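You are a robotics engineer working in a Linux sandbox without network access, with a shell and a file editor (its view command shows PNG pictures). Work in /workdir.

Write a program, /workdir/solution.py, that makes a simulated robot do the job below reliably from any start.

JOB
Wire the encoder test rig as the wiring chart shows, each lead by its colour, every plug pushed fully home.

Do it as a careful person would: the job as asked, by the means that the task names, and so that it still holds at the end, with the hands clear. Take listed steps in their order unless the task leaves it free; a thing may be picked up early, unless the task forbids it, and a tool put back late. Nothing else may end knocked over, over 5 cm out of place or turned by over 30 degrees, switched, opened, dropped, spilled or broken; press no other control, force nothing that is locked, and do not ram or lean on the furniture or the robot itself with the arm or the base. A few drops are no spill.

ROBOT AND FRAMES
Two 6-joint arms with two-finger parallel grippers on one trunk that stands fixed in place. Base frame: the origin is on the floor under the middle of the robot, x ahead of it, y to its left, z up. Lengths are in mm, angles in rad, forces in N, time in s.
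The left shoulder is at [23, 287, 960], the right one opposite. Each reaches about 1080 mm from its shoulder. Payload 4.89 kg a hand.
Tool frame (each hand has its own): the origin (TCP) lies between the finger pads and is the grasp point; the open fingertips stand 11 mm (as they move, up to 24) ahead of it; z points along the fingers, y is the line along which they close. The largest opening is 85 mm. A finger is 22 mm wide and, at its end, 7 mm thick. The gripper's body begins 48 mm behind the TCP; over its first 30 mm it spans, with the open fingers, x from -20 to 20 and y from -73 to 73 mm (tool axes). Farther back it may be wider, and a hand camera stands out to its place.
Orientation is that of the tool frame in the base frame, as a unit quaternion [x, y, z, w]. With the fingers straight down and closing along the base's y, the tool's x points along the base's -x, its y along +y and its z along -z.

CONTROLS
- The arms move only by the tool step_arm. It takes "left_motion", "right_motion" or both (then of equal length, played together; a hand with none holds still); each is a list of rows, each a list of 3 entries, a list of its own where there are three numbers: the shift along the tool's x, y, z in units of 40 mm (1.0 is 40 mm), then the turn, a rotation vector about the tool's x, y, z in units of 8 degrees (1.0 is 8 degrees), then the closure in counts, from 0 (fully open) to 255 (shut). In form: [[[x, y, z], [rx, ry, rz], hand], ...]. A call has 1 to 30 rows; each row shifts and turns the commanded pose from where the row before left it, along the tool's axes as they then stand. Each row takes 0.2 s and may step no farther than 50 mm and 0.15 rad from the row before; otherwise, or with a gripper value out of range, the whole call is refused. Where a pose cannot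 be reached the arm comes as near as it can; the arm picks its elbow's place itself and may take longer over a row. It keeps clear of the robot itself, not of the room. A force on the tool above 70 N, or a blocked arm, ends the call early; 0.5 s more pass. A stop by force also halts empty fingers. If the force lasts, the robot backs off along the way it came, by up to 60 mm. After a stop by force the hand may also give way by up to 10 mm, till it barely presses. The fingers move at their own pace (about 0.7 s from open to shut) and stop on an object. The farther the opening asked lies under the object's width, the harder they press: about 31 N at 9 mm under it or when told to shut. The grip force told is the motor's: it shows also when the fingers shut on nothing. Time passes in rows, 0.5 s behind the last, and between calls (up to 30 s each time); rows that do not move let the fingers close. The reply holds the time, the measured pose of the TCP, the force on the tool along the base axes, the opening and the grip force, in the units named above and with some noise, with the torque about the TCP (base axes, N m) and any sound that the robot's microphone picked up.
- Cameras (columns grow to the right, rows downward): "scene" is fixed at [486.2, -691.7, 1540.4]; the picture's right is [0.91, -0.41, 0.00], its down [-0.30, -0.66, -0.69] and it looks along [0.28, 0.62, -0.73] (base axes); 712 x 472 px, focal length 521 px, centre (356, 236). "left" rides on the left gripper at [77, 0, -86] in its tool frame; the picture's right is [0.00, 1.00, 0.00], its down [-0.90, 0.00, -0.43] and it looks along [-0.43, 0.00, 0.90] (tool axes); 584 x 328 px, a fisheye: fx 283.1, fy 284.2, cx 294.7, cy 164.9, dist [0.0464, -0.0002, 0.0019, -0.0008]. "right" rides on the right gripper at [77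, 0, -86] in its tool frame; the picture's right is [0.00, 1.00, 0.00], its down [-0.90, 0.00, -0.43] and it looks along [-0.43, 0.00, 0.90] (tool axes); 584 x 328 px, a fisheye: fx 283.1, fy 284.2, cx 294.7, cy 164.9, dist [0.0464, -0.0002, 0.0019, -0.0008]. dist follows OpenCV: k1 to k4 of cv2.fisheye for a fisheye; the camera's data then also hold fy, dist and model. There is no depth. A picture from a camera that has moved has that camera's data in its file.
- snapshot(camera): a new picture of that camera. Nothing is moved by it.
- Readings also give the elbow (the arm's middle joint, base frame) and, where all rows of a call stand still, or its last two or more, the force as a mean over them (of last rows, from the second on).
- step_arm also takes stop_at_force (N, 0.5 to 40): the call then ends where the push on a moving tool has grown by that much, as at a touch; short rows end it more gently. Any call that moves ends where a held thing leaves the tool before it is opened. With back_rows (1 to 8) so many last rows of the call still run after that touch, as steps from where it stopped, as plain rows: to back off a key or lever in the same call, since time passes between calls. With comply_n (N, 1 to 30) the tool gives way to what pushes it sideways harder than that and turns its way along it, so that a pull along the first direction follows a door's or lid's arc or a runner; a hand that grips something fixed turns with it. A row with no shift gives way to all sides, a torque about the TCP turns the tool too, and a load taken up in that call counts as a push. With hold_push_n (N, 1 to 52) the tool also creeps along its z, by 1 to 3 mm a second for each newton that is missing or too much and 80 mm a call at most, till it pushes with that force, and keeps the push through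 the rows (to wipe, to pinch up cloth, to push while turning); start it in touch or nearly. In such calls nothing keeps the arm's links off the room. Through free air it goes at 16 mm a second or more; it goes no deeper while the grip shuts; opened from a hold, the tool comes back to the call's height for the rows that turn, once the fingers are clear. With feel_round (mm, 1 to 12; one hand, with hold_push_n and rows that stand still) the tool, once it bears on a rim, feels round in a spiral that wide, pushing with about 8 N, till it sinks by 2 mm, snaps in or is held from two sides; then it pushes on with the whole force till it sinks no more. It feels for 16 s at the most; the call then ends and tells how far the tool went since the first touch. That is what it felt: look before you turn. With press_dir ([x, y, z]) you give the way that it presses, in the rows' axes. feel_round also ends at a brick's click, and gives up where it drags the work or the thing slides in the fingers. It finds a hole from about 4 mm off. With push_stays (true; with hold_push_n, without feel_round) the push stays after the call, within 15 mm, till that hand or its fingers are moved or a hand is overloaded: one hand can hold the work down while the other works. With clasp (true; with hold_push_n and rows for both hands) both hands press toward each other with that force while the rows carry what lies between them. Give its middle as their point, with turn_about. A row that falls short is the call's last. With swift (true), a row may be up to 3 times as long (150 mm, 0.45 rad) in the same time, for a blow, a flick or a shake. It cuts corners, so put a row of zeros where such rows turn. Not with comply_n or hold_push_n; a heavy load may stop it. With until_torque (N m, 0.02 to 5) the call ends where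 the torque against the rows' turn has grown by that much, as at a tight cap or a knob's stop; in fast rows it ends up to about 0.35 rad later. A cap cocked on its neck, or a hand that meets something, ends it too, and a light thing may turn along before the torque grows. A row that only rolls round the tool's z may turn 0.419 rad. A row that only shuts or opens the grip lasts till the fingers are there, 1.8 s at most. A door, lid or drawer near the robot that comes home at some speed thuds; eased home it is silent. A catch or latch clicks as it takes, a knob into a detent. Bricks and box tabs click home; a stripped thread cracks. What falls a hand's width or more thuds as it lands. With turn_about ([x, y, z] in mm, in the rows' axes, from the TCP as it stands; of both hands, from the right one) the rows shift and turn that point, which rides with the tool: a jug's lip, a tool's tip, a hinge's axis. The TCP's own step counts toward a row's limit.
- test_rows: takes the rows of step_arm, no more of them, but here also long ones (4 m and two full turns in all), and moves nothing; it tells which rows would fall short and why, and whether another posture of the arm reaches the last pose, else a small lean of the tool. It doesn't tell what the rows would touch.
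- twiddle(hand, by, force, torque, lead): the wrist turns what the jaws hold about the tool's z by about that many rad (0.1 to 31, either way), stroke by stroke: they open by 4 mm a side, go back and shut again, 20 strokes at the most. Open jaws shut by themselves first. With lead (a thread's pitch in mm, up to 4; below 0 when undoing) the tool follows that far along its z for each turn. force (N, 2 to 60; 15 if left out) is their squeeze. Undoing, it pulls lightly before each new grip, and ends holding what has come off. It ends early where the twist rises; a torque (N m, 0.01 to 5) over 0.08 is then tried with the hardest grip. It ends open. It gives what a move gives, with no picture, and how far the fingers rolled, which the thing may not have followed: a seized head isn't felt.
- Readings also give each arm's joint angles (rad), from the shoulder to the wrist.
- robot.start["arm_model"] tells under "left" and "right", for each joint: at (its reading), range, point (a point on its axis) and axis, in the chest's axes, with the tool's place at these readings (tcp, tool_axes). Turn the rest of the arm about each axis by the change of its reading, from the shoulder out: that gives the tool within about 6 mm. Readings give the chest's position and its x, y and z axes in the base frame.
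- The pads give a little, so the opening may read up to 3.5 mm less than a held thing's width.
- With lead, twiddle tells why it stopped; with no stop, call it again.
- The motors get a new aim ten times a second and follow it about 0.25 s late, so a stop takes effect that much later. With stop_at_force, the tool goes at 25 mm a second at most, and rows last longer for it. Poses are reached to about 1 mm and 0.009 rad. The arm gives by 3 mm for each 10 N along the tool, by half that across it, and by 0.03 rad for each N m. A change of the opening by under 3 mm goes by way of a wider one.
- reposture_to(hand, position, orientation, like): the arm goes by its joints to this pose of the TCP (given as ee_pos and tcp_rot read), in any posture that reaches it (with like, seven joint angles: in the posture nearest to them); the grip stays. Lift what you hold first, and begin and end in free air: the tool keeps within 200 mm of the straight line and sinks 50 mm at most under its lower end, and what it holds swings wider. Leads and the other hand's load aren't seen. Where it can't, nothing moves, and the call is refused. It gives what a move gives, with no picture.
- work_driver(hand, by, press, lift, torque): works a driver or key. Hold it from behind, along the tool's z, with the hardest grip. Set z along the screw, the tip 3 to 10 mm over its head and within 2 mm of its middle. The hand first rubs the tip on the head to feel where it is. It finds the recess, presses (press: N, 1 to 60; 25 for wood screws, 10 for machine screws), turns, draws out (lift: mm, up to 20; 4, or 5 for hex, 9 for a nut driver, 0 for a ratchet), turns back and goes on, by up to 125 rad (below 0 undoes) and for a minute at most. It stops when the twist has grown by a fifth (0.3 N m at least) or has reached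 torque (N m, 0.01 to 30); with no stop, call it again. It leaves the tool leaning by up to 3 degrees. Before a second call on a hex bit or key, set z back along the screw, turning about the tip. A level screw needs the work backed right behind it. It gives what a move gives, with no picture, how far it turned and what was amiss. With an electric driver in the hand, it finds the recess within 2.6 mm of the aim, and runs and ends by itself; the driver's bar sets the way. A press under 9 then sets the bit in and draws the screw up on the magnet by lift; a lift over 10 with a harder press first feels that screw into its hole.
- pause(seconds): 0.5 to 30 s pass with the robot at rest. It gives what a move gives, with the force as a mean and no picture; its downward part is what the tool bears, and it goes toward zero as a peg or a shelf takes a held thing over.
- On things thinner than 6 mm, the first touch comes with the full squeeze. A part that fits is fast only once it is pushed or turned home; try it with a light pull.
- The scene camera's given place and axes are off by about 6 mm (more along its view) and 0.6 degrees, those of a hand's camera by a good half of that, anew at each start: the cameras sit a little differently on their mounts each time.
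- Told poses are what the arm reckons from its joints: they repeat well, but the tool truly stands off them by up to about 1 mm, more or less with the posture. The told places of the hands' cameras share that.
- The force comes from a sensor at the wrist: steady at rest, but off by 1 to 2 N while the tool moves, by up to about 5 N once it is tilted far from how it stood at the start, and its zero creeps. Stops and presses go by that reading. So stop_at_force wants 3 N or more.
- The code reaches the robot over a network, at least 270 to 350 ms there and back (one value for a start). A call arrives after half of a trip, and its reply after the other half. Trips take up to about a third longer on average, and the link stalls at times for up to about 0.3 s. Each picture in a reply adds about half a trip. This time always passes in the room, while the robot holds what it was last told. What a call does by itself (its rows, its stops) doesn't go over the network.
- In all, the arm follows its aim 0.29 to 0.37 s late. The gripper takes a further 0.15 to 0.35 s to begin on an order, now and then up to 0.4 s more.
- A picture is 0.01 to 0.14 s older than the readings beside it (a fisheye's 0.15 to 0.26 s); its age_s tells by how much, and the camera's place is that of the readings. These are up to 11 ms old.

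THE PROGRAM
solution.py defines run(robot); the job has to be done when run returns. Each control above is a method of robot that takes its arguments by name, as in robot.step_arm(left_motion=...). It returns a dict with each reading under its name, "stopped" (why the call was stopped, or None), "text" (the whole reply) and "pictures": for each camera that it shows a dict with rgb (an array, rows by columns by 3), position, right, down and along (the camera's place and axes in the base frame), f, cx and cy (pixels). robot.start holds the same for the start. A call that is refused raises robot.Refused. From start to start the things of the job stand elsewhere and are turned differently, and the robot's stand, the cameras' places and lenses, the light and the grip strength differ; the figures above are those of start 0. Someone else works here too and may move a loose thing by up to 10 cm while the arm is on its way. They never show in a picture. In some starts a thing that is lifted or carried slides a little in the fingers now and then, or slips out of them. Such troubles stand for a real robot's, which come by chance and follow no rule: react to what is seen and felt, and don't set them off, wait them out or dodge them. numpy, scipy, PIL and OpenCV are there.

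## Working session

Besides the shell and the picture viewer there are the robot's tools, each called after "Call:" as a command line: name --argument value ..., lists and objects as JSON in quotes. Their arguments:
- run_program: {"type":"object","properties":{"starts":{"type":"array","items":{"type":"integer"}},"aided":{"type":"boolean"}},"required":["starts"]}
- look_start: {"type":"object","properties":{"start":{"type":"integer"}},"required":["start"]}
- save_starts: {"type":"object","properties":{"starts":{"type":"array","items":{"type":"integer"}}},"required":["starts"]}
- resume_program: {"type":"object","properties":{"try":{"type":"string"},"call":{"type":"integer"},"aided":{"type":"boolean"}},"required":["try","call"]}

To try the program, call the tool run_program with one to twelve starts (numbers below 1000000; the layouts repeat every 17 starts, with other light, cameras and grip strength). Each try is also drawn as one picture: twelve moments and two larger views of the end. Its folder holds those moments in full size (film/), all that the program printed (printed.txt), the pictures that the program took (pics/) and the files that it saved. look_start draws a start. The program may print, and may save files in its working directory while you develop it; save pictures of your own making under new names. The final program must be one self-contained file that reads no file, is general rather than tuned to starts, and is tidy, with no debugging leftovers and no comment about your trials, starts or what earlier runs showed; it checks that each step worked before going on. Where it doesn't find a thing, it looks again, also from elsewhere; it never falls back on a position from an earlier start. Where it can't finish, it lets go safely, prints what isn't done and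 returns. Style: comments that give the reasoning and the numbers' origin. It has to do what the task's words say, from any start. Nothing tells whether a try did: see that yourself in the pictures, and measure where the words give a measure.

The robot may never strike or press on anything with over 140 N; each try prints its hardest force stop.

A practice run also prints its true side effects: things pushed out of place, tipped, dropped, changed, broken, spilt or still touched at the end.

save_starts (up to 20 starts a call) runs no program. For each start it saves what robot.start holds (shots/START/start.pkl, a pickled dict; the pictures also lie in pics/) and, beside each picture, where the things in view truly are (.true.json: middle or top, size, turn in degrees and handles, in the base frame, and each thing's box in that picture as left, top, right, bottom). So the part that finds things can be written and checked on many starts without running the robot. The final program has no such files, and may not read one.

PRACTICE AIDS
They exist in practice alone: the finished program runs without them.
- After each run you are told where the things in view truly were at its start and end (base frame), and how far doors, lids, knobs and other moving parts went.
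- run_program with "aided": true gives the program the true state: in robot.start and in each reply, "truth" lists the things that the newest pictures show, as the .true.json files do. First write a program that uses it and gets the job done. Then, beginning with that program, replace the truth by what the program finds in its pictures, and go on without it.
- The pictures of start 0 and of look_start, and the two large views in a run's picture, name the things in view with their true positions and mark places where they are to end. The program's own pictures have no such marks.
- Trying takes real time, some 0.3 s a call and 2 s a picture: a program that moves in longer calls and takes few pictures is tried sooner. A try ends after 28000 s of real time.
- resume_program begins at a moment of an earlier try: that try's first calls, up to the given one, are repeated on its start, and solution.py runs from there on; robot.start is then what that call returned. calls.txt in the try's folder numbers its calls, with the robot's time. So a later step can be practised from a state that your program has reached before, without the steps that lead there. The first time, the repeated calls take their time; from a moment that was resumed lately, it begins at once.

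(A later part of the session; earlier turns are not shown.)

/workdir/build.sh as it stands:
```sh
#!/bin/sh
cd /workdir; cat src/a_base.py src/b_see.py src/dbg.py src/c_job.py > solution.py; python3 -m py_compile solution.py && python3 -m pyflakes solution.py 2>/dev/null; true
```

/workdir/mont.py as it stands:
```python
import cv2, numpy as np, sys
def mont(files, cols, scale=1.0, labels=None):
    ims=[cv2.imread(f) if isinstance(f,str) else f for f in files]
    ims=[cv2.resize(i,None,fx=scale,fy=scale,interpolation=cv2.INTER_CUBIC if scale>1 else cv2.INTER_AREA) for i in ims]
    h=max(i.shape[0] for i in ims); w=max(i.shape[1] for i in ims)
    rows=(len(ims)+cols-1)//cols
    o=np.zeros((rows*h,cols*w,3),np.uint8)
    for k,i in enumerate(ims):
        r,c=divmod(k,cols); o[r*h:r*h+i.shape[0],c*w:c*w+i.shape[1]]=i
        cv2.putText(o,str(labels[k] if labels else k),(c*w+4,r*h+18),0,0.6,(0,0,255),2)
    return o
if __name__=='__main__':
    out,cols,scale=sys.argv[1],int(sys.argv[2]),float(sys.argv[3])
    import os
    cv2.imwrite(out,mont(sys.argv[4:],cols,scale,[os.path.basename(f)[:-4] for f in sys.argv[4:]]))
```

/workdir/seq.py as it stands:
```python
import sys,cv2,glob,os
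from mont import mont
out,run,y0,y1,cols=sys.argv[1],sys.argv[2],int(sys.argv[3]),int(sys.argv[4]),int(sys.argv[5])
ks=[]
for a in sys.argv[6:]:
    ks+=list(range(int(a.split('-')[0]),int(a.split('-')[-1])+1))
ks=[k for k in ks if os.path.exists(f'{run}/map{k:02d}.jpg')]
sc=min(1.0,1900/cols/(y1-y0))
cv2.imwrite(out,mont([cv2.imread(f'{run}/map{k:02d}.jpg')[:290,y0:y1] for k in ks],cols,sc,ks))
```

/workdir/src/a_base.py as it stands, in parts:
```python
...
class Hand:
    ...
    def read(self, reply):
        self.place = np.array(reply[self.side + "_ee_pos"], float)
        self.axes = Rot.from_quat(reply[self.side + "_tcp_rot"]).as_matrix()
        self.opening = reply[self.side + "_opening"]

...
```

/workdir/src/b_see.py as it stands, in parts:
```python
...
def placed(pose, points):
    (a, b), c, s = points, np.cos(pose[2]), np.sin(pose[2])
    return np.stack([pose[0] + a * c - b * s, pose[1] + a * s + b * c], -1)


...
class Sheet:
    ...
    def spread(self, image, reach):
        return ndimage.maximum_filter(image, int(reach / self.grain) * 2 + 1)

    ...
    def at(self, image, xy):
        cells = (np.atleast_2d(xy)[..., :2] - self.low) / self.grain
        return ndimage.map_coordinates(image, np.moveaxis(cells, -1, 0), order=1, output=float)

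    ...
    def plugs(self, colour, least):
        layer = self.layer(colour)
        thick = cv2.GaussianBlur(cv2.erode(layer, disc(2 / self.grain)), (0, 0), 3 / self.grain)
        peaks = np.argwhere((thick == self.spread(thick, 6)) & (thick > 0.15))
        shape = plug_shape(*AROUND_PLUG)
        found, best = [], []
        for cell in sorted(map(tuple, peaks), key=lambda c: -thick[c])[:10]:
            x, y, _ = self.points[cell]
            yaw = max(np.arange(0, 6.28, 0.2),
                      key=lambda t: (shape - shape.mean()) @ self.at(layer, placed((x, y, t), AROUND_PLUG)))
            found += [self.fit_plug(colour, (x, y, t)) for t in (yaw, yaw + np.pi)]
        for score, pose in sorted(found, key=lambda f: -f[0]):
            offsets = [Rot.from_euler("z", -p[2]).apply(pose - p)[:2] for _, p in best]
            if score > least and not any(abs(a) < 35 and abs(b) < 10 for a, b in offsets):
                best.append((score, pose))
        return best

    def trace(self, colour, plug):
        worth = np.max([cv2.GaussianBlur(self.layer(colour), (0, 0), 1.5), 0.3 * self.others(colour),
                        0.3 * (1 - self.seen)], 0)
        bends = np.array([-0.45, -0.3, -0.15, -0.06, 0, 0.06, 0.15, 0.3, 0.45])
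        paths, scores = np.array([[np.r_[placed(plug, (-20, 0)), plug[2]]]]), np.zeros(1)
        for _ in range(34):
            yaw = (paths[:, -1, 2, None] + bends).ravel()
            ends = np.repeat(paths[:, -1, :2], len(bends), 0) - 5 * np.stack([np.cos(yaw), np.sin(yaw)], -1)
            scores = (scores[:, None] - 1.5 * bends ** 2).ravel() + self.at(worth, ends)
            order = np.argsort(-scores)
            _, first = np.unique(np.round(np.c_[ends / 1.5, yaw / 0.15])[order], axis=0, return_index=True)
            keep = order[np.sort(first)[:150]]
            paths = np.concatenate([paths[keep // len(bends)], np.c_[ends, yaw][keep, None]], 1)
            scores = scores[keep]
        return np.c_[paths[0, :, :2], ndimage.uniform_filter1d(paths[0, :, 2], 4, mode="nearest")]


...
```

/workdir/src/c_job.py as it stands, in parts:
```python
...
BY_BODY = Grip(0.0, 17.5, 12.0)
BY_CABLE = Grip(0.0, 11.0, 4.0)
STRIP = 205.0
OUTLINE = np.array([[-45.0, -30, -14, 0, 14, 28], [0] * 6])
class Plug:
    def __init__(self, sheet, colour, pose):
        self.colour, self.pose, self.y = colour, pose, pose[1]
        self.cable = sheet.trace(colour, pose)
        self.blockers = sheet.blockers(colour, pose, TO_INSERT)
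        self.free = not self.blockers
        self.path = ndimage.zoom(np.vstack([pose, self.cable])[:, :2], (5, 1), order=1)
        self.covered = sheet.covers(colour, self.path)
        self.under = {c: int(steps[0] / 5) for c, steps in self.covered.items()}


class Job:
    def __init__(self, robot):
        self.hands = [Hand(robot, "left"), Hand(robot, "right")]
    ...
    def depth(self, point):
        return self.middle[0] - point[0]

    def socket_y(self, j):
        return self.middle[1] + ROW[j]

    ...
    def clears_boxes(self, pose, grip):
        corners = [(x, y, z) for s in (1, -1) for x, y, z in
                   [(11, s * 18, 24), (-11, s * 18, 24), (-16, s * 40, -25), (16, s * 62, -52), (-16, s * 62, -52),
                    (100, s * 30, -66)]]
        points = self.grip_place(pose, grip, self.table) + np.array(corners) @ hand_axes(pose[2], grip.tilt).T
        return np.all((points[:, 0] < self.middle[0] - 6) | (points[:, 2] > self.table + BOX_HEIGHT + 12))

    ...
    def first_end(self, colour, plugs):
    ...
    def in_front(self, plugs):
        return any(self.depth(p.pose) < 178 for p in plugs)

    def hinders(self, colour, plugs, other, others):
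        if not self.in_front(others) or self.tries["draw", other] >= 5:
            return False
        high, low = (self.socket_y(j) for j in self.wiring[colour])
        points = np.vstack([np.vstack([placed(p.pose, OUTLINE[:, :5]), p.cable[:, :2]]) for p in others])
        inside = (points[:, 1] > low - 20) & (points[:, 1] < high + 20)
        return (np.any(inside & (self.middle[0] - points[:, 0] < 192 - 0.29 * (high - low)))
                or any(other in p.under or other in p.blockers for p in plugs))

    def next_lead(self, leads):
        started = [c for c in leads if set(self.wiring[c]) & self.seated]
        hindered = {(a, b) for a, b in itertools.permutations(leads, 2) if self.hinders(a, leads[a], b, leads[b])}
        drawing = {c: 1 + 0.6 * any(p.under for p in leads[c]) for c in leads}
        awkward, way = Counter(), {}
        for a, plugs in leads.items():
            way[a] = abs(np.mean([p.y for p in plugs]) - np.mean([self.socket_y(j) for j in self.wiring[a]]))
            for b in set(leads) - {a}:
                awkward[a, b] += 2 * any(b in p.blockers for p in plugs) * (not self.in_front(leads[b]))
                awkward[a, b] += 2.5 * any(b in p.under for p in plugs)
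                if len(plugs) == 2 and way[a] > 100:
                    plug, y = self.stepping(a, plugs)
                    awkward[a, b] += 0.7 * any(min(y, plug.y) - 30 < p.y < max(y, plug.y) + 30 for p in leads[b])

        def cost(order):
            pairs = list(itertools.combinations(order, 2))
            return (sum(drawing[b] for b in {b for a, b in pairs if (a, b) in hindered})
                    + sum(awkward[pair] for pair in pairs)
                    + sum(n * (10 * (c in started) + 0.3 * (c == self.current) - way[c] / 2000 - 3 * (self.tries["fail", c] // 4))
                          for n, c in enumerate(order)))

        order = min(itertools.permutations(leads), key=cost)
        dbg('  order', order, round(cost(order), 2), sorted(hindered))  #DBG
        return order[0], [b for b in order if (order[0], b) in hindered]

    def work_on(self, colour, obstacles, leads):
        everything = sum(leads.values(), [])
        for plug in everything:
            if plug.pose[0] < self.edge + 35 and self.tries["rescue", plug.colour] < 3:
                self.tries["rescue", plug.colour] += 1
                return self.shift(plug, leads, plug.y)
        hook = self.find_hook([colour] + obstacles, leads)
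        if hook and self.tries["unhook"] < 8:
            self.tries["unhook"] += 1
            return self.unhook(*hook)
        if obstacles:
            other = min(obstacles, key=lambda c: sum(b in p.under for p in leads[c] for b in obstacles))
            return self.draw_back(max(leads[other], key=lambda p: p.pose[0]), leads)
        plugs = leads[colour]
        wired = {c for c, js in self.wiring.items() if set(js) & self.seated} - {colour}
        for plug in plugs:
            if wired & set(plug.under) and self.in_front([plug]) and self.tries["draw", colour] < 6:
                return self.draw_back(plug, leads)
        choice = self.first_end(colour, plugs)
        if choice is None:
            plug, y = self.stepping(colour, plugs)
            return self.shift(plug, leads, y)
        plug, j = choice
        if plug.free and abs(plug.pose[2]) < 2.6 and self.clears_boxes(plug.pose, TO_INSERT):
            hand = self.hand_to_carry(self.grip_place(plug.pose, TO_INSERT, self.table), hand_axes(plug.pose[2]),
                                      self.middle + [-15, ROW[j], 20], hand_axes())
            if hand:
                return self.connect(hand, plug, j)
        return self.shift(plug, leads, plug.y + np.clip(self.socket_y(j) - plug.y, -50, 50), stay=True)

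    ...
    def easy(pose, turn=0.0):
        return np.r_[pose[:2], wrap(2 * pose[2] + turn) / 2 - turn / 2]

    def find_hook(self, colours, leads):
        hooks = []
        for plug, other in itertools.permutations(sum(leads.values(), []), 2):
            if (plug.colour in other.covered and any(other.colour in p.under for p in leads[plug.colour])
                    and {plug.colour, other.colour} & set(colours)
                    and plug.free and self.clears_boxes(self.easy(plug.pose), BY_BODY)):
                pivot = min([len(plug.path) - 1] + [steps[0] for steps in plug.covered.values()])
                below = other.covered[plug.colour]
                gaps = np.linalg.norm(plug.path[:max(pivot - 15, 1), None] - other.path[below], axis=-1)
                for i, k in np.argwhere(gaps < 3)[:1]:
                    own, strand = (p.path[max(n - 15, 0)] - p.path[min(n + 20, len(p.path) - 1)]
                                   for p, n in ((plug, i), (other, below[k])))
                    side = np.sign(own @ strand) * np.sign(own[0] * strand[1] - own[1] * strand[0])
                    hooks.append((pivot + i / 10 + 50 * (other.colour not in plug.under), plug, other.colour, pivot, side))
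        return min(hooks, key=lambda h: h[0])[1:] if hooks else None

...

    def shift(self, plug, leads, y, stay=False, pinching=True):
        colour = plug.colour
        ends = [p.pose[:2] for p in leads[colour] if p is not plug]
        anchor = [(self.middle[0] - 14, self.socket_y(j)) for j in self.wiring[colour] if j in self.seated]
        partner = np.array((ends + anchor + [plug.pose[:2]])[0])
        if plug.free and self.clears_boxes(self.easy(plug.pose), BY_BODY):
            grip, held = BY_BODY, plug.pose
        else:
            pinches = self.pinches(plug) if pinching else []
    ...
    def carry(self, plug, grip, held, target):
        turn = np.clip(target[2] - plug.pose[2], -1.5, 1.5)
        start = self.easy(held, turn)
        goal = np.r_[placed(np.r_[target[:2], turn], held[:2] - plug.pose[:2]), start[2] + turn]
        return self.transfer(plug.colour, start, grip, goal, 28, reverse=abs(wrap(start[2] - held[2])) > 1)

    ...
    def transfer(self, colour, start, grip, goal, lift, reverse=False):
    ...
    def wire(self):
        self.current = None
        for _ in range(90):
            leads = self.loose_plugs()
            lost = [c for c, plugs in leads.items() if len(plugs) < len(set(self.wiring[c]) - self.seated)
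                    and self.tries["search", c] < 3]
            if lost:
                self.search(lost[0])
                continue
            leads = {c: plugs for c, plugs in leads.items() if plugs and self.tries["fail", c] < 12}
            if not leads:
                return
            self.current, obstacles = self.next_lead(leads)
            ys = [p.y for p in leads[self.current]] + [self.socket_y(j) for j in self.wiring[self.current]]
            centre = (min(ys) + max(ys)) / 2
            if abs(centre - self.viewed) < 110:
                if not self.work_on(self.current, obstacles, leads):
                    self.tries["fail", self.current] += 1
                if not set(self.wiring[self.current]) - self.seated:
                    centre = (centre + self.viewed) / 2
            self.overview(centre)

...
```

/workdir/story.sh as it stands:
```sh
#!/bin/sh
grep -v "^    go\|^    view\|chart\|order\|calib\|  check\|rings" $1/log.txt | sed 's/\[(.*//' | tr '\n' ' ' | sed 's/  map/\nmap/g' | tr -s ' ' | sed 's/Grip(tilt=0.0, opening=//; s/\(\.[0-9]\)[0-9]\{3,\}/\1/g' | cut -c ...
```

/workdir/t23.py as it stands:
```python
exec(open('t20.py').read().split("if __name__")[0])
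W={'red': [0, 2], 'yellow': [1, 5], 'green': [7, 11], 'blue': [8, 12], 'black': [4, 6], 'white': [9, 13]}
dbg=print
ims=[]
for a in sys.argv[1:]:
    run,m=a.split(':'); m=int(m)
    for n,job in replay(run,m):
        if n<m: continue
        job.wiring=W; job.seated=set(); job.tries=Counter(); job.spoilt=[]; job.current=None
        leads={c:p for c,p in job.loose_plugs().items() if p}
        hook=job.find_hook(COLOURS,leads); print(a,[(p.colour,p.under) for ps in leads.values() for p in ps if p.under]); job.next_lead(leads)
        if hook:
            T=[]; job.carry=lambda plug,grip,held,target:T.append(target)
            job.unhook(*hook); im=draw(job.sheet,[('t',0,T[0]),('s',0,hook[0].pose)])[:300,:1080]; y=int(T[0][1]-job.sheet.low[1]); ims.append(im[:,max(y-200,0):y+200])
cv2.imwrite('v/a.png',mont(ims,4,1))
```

View /workdir/v/a.png

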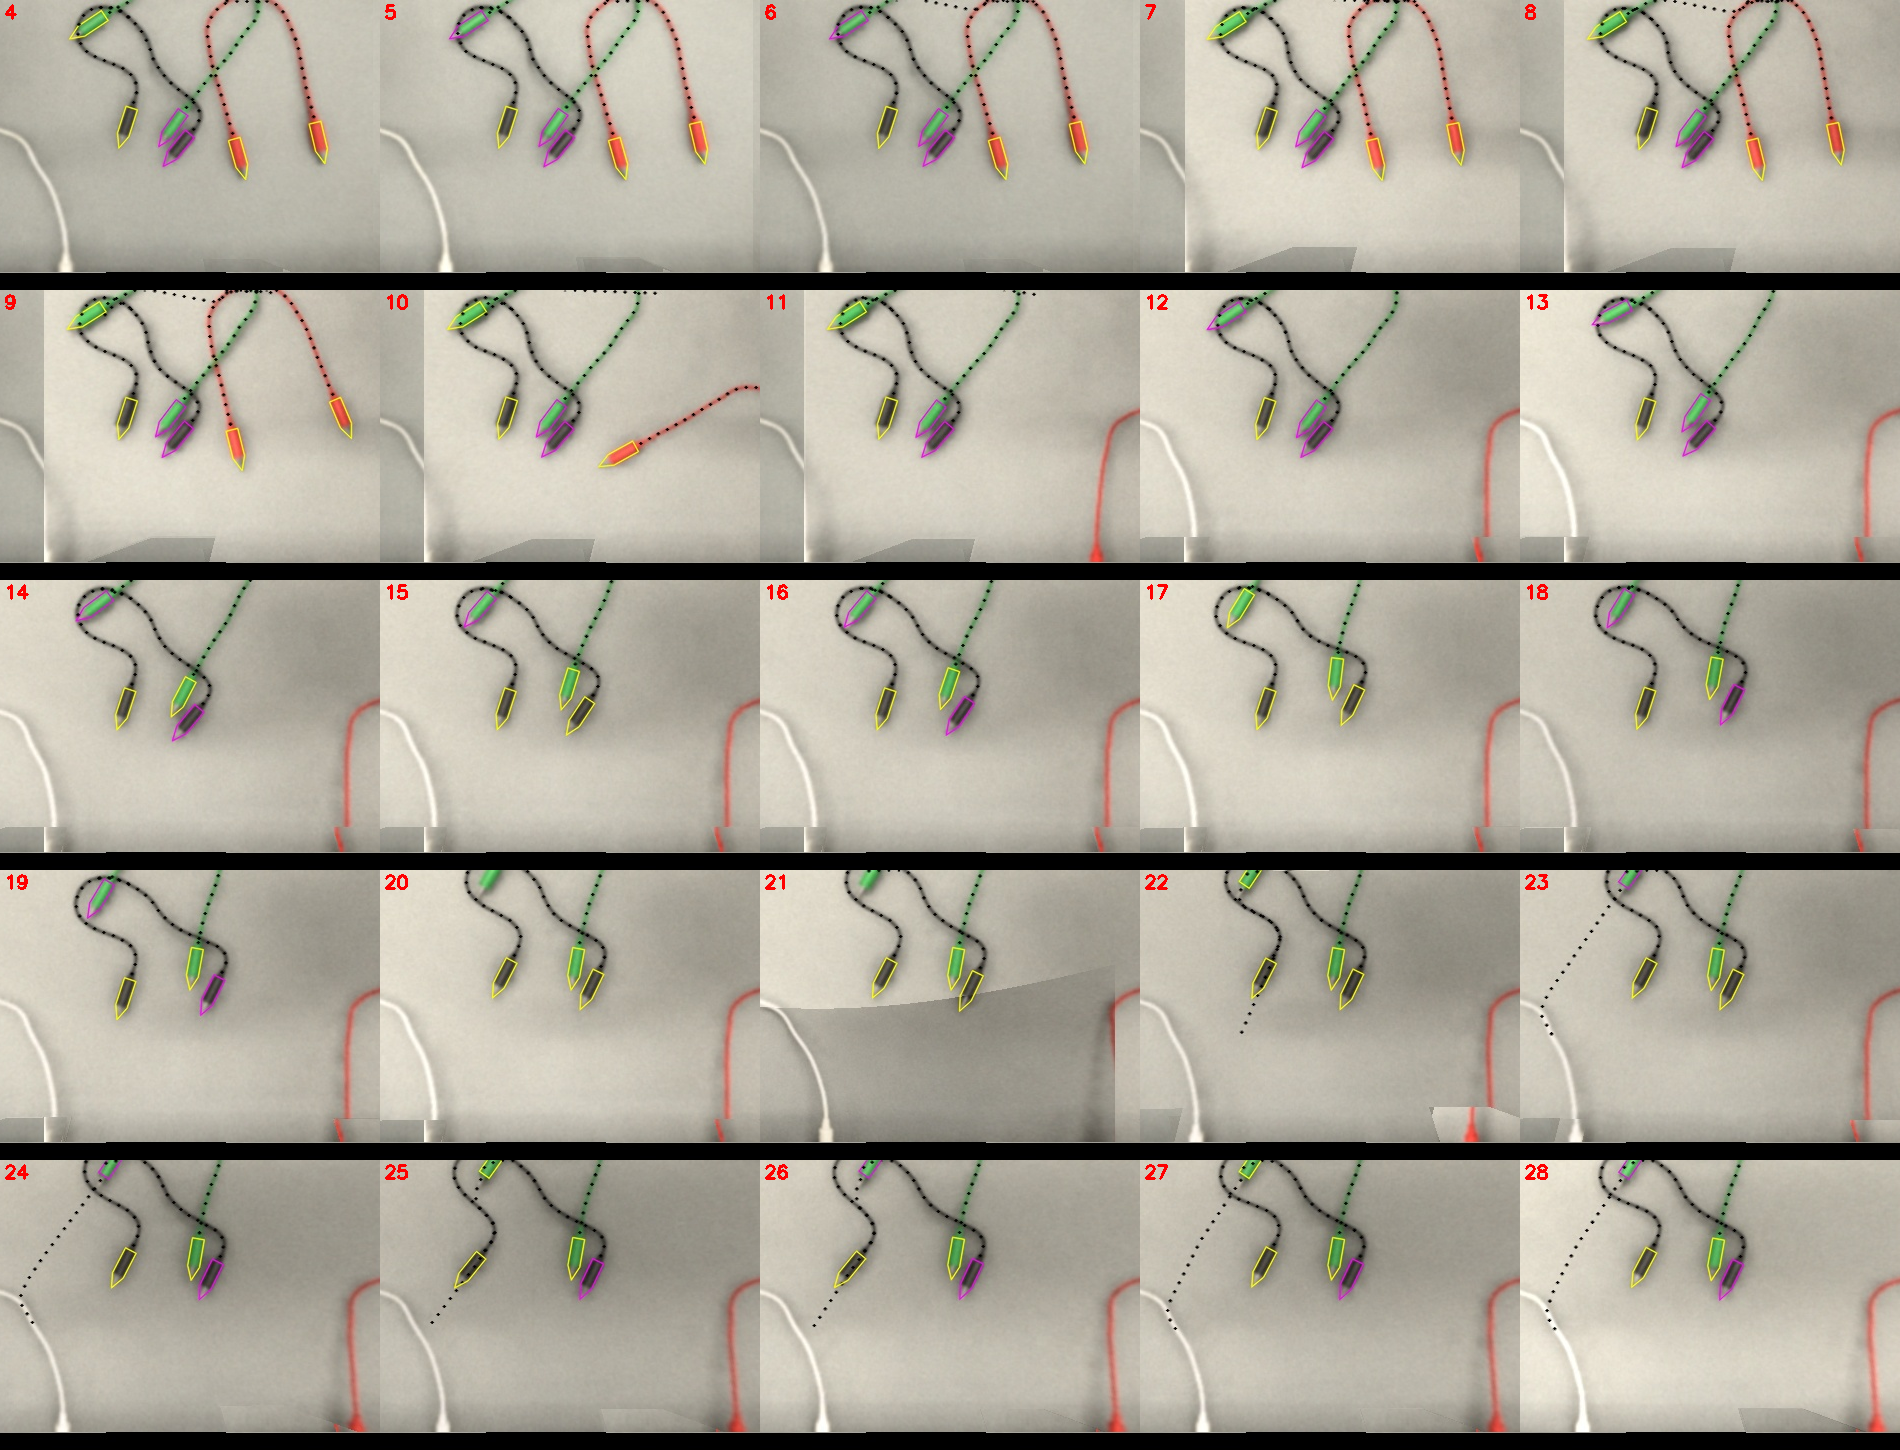

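```bash
cd /workdir && ./story.sh runs/017_start6816 110 | sed -n 2,4p; ./story.sh runs/017_start6800 100 | sed -n 2,26p; ./story.sh runs/017_start6815 100 | grep -B4 -A3 SEARCH; python3 seq.py v/a.png runs/017_start6800 420 800 5 4-23; python3 seq.py v/b.png runs/017_start6816 380 760 5 0-3
```

```text
map 0 CONNECT white COM right [ 726.06 -145.88 -0.12] near 0.92 [ 0.85 -1.07 -0.01] [] touch 0.0 depth [16.23 
map 1 CONNECT white GND right [738.2 -64.38 0.27] near 0.92 [ 0.73 -0.33 -0.01] [] touch -0.1 depth [15.88 0.2
map 2 DRAW black [733.04 104.73 -0.45] k 25 by 141.0 -42.3 80.8 near 0.73 [0. 0. 0.12] [] touch -0.04 
map 0 
map 1 
map 2 
map 3 DRAW black [764.32 -36.04 -0.1 ] k 22 by 79.7 39.8 79.7 near 0.73 [-0.04 0.5 0.06] [] touch 0.
map 4 CONNECT white GND right [ 795.94 -190.72 -0.41] near 0.92 [-0.35 -1.49 -0.01] [] touch -0.1 de
map 5 CONNECT white COM right [ 763.45 -268.33 -0.75] near 0.91 [-0.02 -1.08 -0. ] [] touch 0.0 dept
map 6 
map 7 UNHOOK green [774.38 20.69 -0.2 ] from red pivot 177 angle 0.45 cost 6.7 near 0.92 [-0.14 -2. 
map 8 SEARCH green 1 
map 9 SEARCH green 2 
map 10 SEARCH green 3 
map 11 
map 12 SHIFT green [787.87 92.89 -0.24] to [784.59 12.89 -0.2 ] wish [779.59 42.89] 11.0, width=4.0)
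map 13 DRAW red [782.64 48.62 0.06] k 29 by 98.0 29.4 98.0 near 0.86 [-0.46 -0.21 -0.06] [] touch 0.
map 14 DRAW green [757.72 74.99 0.07] k 25 by 57.1 22.8 42.3 near 0.5 [2.16 2.08 0.12] ['green', 'bl
map 15 DRAW green [757.9 74.3 0.06] k 23 by 57.6 23.0 42.7 near 0.61 [-1.69 -1.84 -0.18] ['green', '
map 16 DRAW green [757.51 74.37 0.07] k 21 by 57.4 22.9 42.4 near 0.84 [-0.32 -0.38 -0.06] ['red'] 
map 17 DRAW green [757.6 74.36 0.06] k 5 by 73.0 21.9 52.1 near 0.83 [ 0.06 -0.5 0. ] [] touch 0.36 
map 18 SHIFT black [683.21 2.21 -0.15] to [754.59 52.21 0.35] wish [684.59 52.21] 11.0, width=4.0) c
map 19 CONNECT black 0V left [755.12 52.33 0.33] near 0.93 [0.31 0.42 0. ] [] touch 0.0 depth [15.06
map 20 CONNECT black V- right [672.55 -92.59 -1.5 ] near 0.87 [ 0.22 0.83 -0.02] [] touch -0.2 depth
map 21 SHIFT green [681.73 22.72 -0.58] to [ 679.59 -185.89 -0.7 ] wish [ 689.59 -185.89] 17.5, widt
map 22 CONNECT green A right [709.27 73.64 0.44] near 0.92 [ 1.23 -1.45 0.02] [] touch 0.0 depth [12
map 23 CONNECT green CH1 right [ 678.12 -184.29 -1.59] near 0.92 [-0.17 -0.47 0.01] [] touch 0.0 dep
map 24 
map 2 CONNECT white COM right [ 808.75 -323.7 -0.45] near 0.88 [-0.47 -0.04 -0.01] [] touch 0.0 dept
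map 3 
map 4 SHIFT green [758.36 -64.76 -0.19] to [ 679.46 -236.34 -0.63] wish [ 689.46 -236.34] 17.5, widt
map 5 DRAW red [839.58 61.16 -0.21] k 28 by 155.1 77.5 137.5 near 0.84 [-1.06 1.06 0.18] [] touch 0.
map 6 SEARCH green 1 
map 7 SEARCH green 2 
map 8 SEARCH green 3 
map 9 
map 10 CONNECT green CH1 right [ 680.74 -233.69 -0.93] near 0.92 [ 0.4 -0.66 0. ] [] touch 0.1 depth
map 11 SHIFT green [617.76 -80.01 2.29] to [769.46 -80.01 0.5 ] wish [689.46 -80.01] 11.0, width=4.0
```

View /workdir/v/a.png

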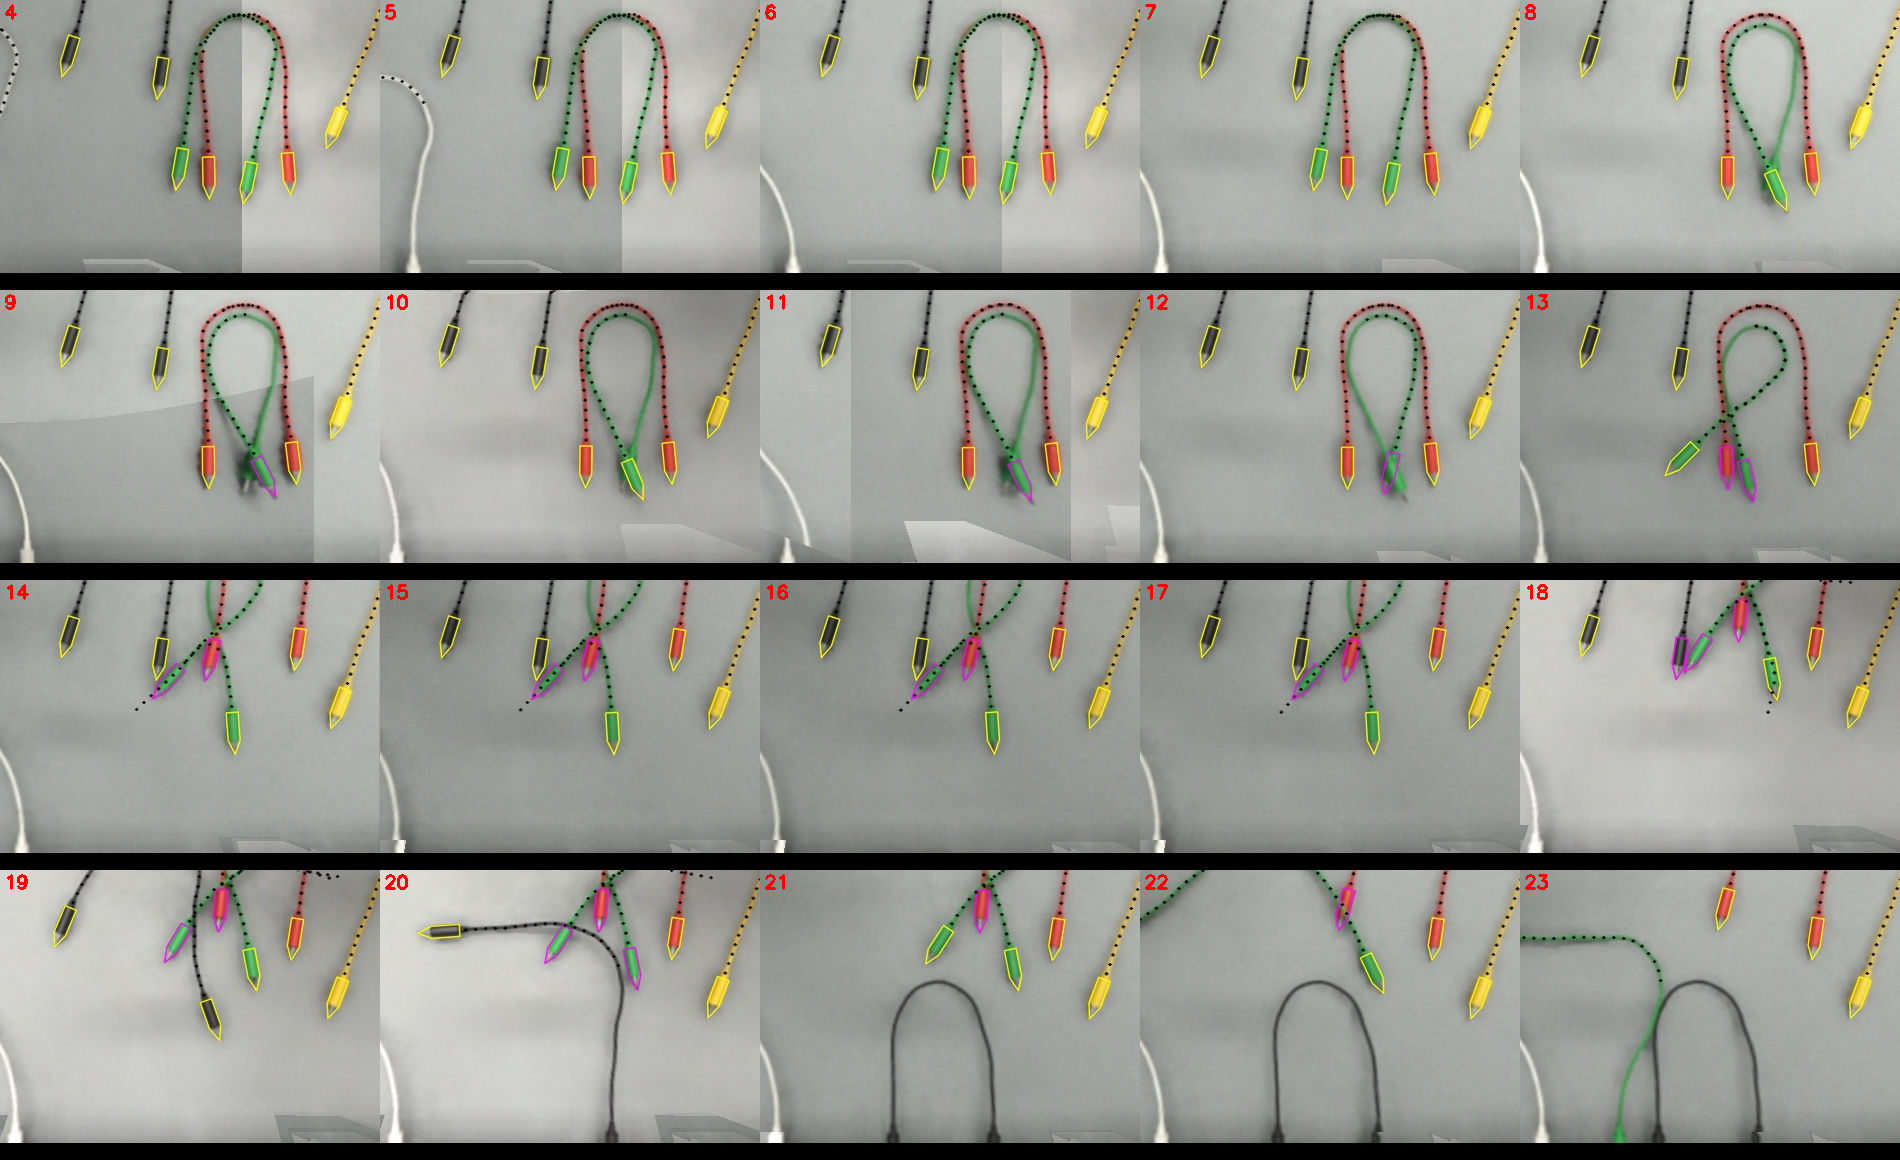

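```bash
cd /workdir && mkdir -p old/src_017 && cp src/a_base.py src/b_see.py src/c_job.py src/dbg.py old/src_017/ && python3 - <<'E'
def rep(a,b):
    global s
    assert s.count(a)==1,(a,s.count(a))
    s=s.replace(a,b)
p='src/b_see.py'; s=open(p).read()
rep("        for _ in range(34):","        for _ in range(38):")
rep("""mode="nearest")]
""","""mode="nearest")][:-4]
""")
rep("        for score, pose in sorted(found, key=lambda f: -f[0]):","        for score, pose in sorted(found, key=lambda f: -f[0] - 0.015 * np.cos(f[1][2])):")
open(p,'w').write(s)

p='src/c_job.py'; s=open(p).read()
rep("""self.tries["draw", other] >= 5:""","""self.tries["draw", colour, other] >= 3:""")
rep("""        return order[0], [b for b in order if (order[0], b) in hindered]
""","""        return order[0], [b for b in order if (order[0], b) in hindered]
""")
a=s.index("        hook = self.find_hook("); b=s.index("        choice = self.first_end(colour, plugs)")
s=s[:a]+'''        for plug, other, pivot, side in self.find_hooks([colour] + obstacles, leads):
            target = self.unhooked(plug, other, pivot, side, leads)
            if target is not None and self.tries["unhook", plug.colour] < 3:
                self.tries["unhook", plug.colour] += 1
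                return self.carry(plug, BY_BODY, plug.pose, target)
        for other in obstacles:
            if not any(c in leads for p in leads[other] for c in p.under):
                self.tries["draw", colour, other] += 1
                return self.draw_back(max(leads[other], key=lambda p: p.pose[0]), leads)
        plugs = leads[colour]
        for plug in plugs:
            if set(plug.under) - set(leads) and self.in_front([plug]) and self.tries["draw", colour, colour] < 5:
                self.tries["draw", colour, colour] += 1
                return self.draw_back(plug, leads)
'''+s[b:]
a=s.index("    def find_hook("); b=s.index("    def shift(")
s=s[:a]+'''    def find_hooks(self, colours, leads):
        hooks = []
        for plug, other in itertools.permutations(sum(leads.values(), []), 2):
            if (plug.colour in other.under and other.colour in plug.under and {plug.colour, other.colour} & set(colours)
                    and plug.free and self.clears_boxes(self.easy(plug.pose), BY_BODY)):
                pivot, below = min(steps[0] for steps in plug.covered.values()), other.covered[plug.colour]
                gaps = np.linalg.norm(plug.path[:max(pivot - 20, 0), None] - other.path[below], axis=-1)
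                for i, k in np.argwhere(gaps < 3)[:1]:
                    own, strand = plug.direction(i), other.direction(below[k])
                    side = np.sign(own @ strand) * np.sign(own[0] * strand[1] - own[1] * strand[0])
                    hooks.append((plug, other.colour, pivot, side))
        return sorted(hooks, key=lambda hook: hook[2])

    def unhooked(self, plug, other, pivot, side, leads):
        crowding, strand = self.crowding(plug.colour), self.sheet.spread(self.sheet.sure[other], 4)
        centre = plug.path[pivot]
        arm = np.vstack([placed(plug.pose, OUTLINE), plug.path[:int(0.7 * pivot)]]) - centre
        options = []
        for angle in side * np.arange(0.2, 1.3, 0.05):
            pose = np.r_[placed(np.r_[centre, angle], plug.pose[:2] - centre), plug.pose[2] + angle]
            if (self.sheet.at(strand, placed(np.r_[centre, angle], arm.T)).max() < 0.5 and self.depth(pose) > 45
                    and all(np.linalg.norm(pose[:2] - p.pose[:2]) > 28 for p in leads[plug.colour])):
                options.append((crowding(pose) + 15 * abs(angle), pose))
        dbg('UNHOOK', plug.colour, plug.pose, 'from', other, 'pivot', pivot, min(options, key=lambda o: o[0]) if options else None)  #DBG
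        return min(options, key=lambda o: o[0])[1] if options else None

    def draw_back(self, plug, leads):
        colour = plug.colour
        plugs, pinches = leads[colour], self.pinches(plug)
        if not pinches:
            return self.shift(plug, leads, plug.y, pinching=False)
        best = 29 if len(plugs) == 2 else max([3, *plug.under.values()]) + 4
        k = min(pinches, key=lambda k: abs(k - best))
        moved = plugs if k >= 20 else [plug]
        distance = min([max(STRIP - self.depth(plug.pose), 25)]
                       + [(p.pose[0] - self.edge - 45) / (1 if p in moved else 0.35) for p in plugs])
        crowding = self.crowding(colour)
        towards = np.sign(np.mean([self.socket_y(j) for j in self.wiring[colour]]) - np.mean([p.y for p in plugs]))
        ys = np.concatenate([p.cable[:, 1] for p in moved])
        riders = [p for c in leads if any(c in q.under for q in plugs) for p in leads[c]]

        def in_wake(aside):
            return [p for c in leads if c != colour for p in leads[c] if p.pose[0] < plug.pose[0]
                    and ys.min() + min(aside, 0) - 12 < p.y < ys.max() + max(aside, 0) + 12]

        aside = min(np.linspace(-0.5, 0.5, 11) * distance, key=lambda a: (
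            sum(crowding(p.pose + [-distance, 0.8 * a, 0]) for p in moved) + 25 * len(in_wake(a)) - 0.15 * towards * a
            + 100 * any(abs(p.y + a - self.middle[1]) > max(380, abs(p.y - self.middle[1])) for p in moved)))
        allowed = min([distance] + [p.pose[0] - self.edge - 30 for p in in_wake(aside) + riders])
        dbg('DRAW', colour, plug.pose, 'k', k, 'by', distance, aside, allowed)  #DBG
        if allowed < 12:
            return not plug.under and self.shift(plug, leads, plug.y, pinching=False)
        pose = self.easy(plug.cable[k])
        return self.transfer(colour, pose, BY_CABLE, pose + np.array([-distance, aside, 0]) * allowed / distance, 11)

'''+s[b:]
rep("""        self.under = {c: int(steps[0] / 5) for c, steps in self.covered.items()}
""","""        self.under = {c: int(steps[0] / 5) for c, steps in self.covered.items()}

    def direction(self, step):
        return self.path[max(step - 15, 0)] - self.path[min(step + 20, len(self.path) - 1)]
""")
rep("""        self.current = None
        for _ in range(90):""","""        self.current, looks = None, 0
        for _ in range(90):""")
rep("""            if abs(centre - self.viewed) < 110:
""","""            looks += 1
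            if abs(centre - self.viewed) < 110 or looks > 2:
                looks = 0
""")
open(p,'w').write(s)
E
./build.sh; sed -i 's/hook=job.find_hook(COLOURS,leads); print/hooks=[(h[0],job.unhooked(*h,leads)) for h in job.find_hooks(COLOURS,leads)]; hook=[h for h in hooks if h[1] is not None]; print/; s/T=\[\]; job.carry=.*/hook=hook[0]; T=[hook[1]]/; s/job.unhook(\*hook); //; s/; job.next_lead(leads)//' t23.py; python3 t23.py runs/013_start5103:5 runs/017_start6803:5 runs/012_start3405:1 runs/017_start6805:1 runs/013_start5114:4 runs/013_start5114:6 runs/013_start5116:4 runs/012_start3416:4 runs/017_start6800:7 runs/017_start6816:8 runs/017_start6816:15 runs/017_start6816:24 runs/017_start6804:4 | cut -c1-250
```

```text
UNHOOK black [ 816.   -153.5    -0.02] from green pivot 158 (np.float64(8.249999999999998), array([780.81, -74.85,   0.53]))
runs/013_start5103:5 [('green', {'black': 14}), ('black', {'green': 31}), ('black', {'green': 13})]
UNHOOK black [ 816.6  -154.01   -0.  ] from green pivot 159 (np.float64(7.849744969772385), array([785.74, -81.26,   0.5 ]))
runs/017_start6803:5 [('green', {'black': 14}), ('black', {'green': 31}), ('black', {'green': 13})]
UNHOOK red [830.6   51.38   0.02] from green pivot 144 (np.float64(9.749999999999998), array([798.25, -38.55,  -0.63]))
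runs/012_start3405:1 [('red', {'green': 28}), ('green', {'red': 16})]
UNHOOK red [830.59  52.69   0.01] from green pivot 144 (np.float64(9.749999999999998), array([798.03, -37.38,  -0.64]))
runs/017_start6805:1 [('red', {'green': 28}), ('green', {'red': 16})]
UNHOOK green [731.82 121.41  -0.52] from red pivot 141 (np.float64(9.041802222452715), array([742.09, 208.91,   0.08]))
runs/013_start5114:4 [('red', {'green': 13}), ('green', {'red': 28})]
UNHOOK green [733.12 125.39  -0.79] from red pivot 85 (np.float64(12.749999999999998), array([758.69, 201.43,   0.06]))
runs/013_start5114:6 [('red', {'green': 12}), ('green', {'red': 17})]
UNHOOK green [650.    86.4   -0.57] from red pivot 155 (np.float64(8.999999999999998), array([655.74, 173.91,   0.03]))
runs/013_start5116:4 [('red', {'green': 31}), ('red', {'green': 10}), ('green', {'red': 31}), ('black', {'green': 33}), ('black', {'green': 15})]
UNHOOK green [651.56  87.69  -0.57] from red pivot 153 (np.float64(8.999999999999998), array([658.53, 175.47,   0.03]))
runs/012_start3416:4 [('red', {'green': 31}), ('red', {'green': 10}), ('green', {'red': 30}), ('black', {'green': 33}), ('black', {'green': 14})]
UNHOOK green [774.38  20.69  -0.2 ] from red pivot 177 (np.float64(5.15639368965898), array([756.29,  -6.94,  -0.4 ]))
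UNHOOK green [774.38  20.69  -0.2 ] from red pivot 177 None
runs/017_start6800:7 [('red', {'green': 31}), ('red', {'green': 23}), ('green', {'red': 35})]
runs/017_start6816:8 [('red', {'green': 29}), ('red', {'green': 14}), ('green', {'black': 2}), ('green', {'red': 23}), ('black', {'green': 21})]
UNHOOK black [643.88 103.48  -0.59] from green pivot 165 (np.float64(8.103618249894478), array([670.2 ,  35.08,  -1.09]))
runs/017_start6816:15 [('green', {'black': 1}), ('black', {'green': 33}), ('black', {'green': 32})]
UNHOOK black [626.43 113.8   -0.45] from green pivot 170 (np.float64(8.999999999999998), array([661.12,  34.22,  -1.05]))
runs/017_start6816:24 [('green', {'black': 2}), ('black', {'green': 34})]
runs/017_start6804:4 [('red', {'green': 4}), ('green', {'red': 9})]
```

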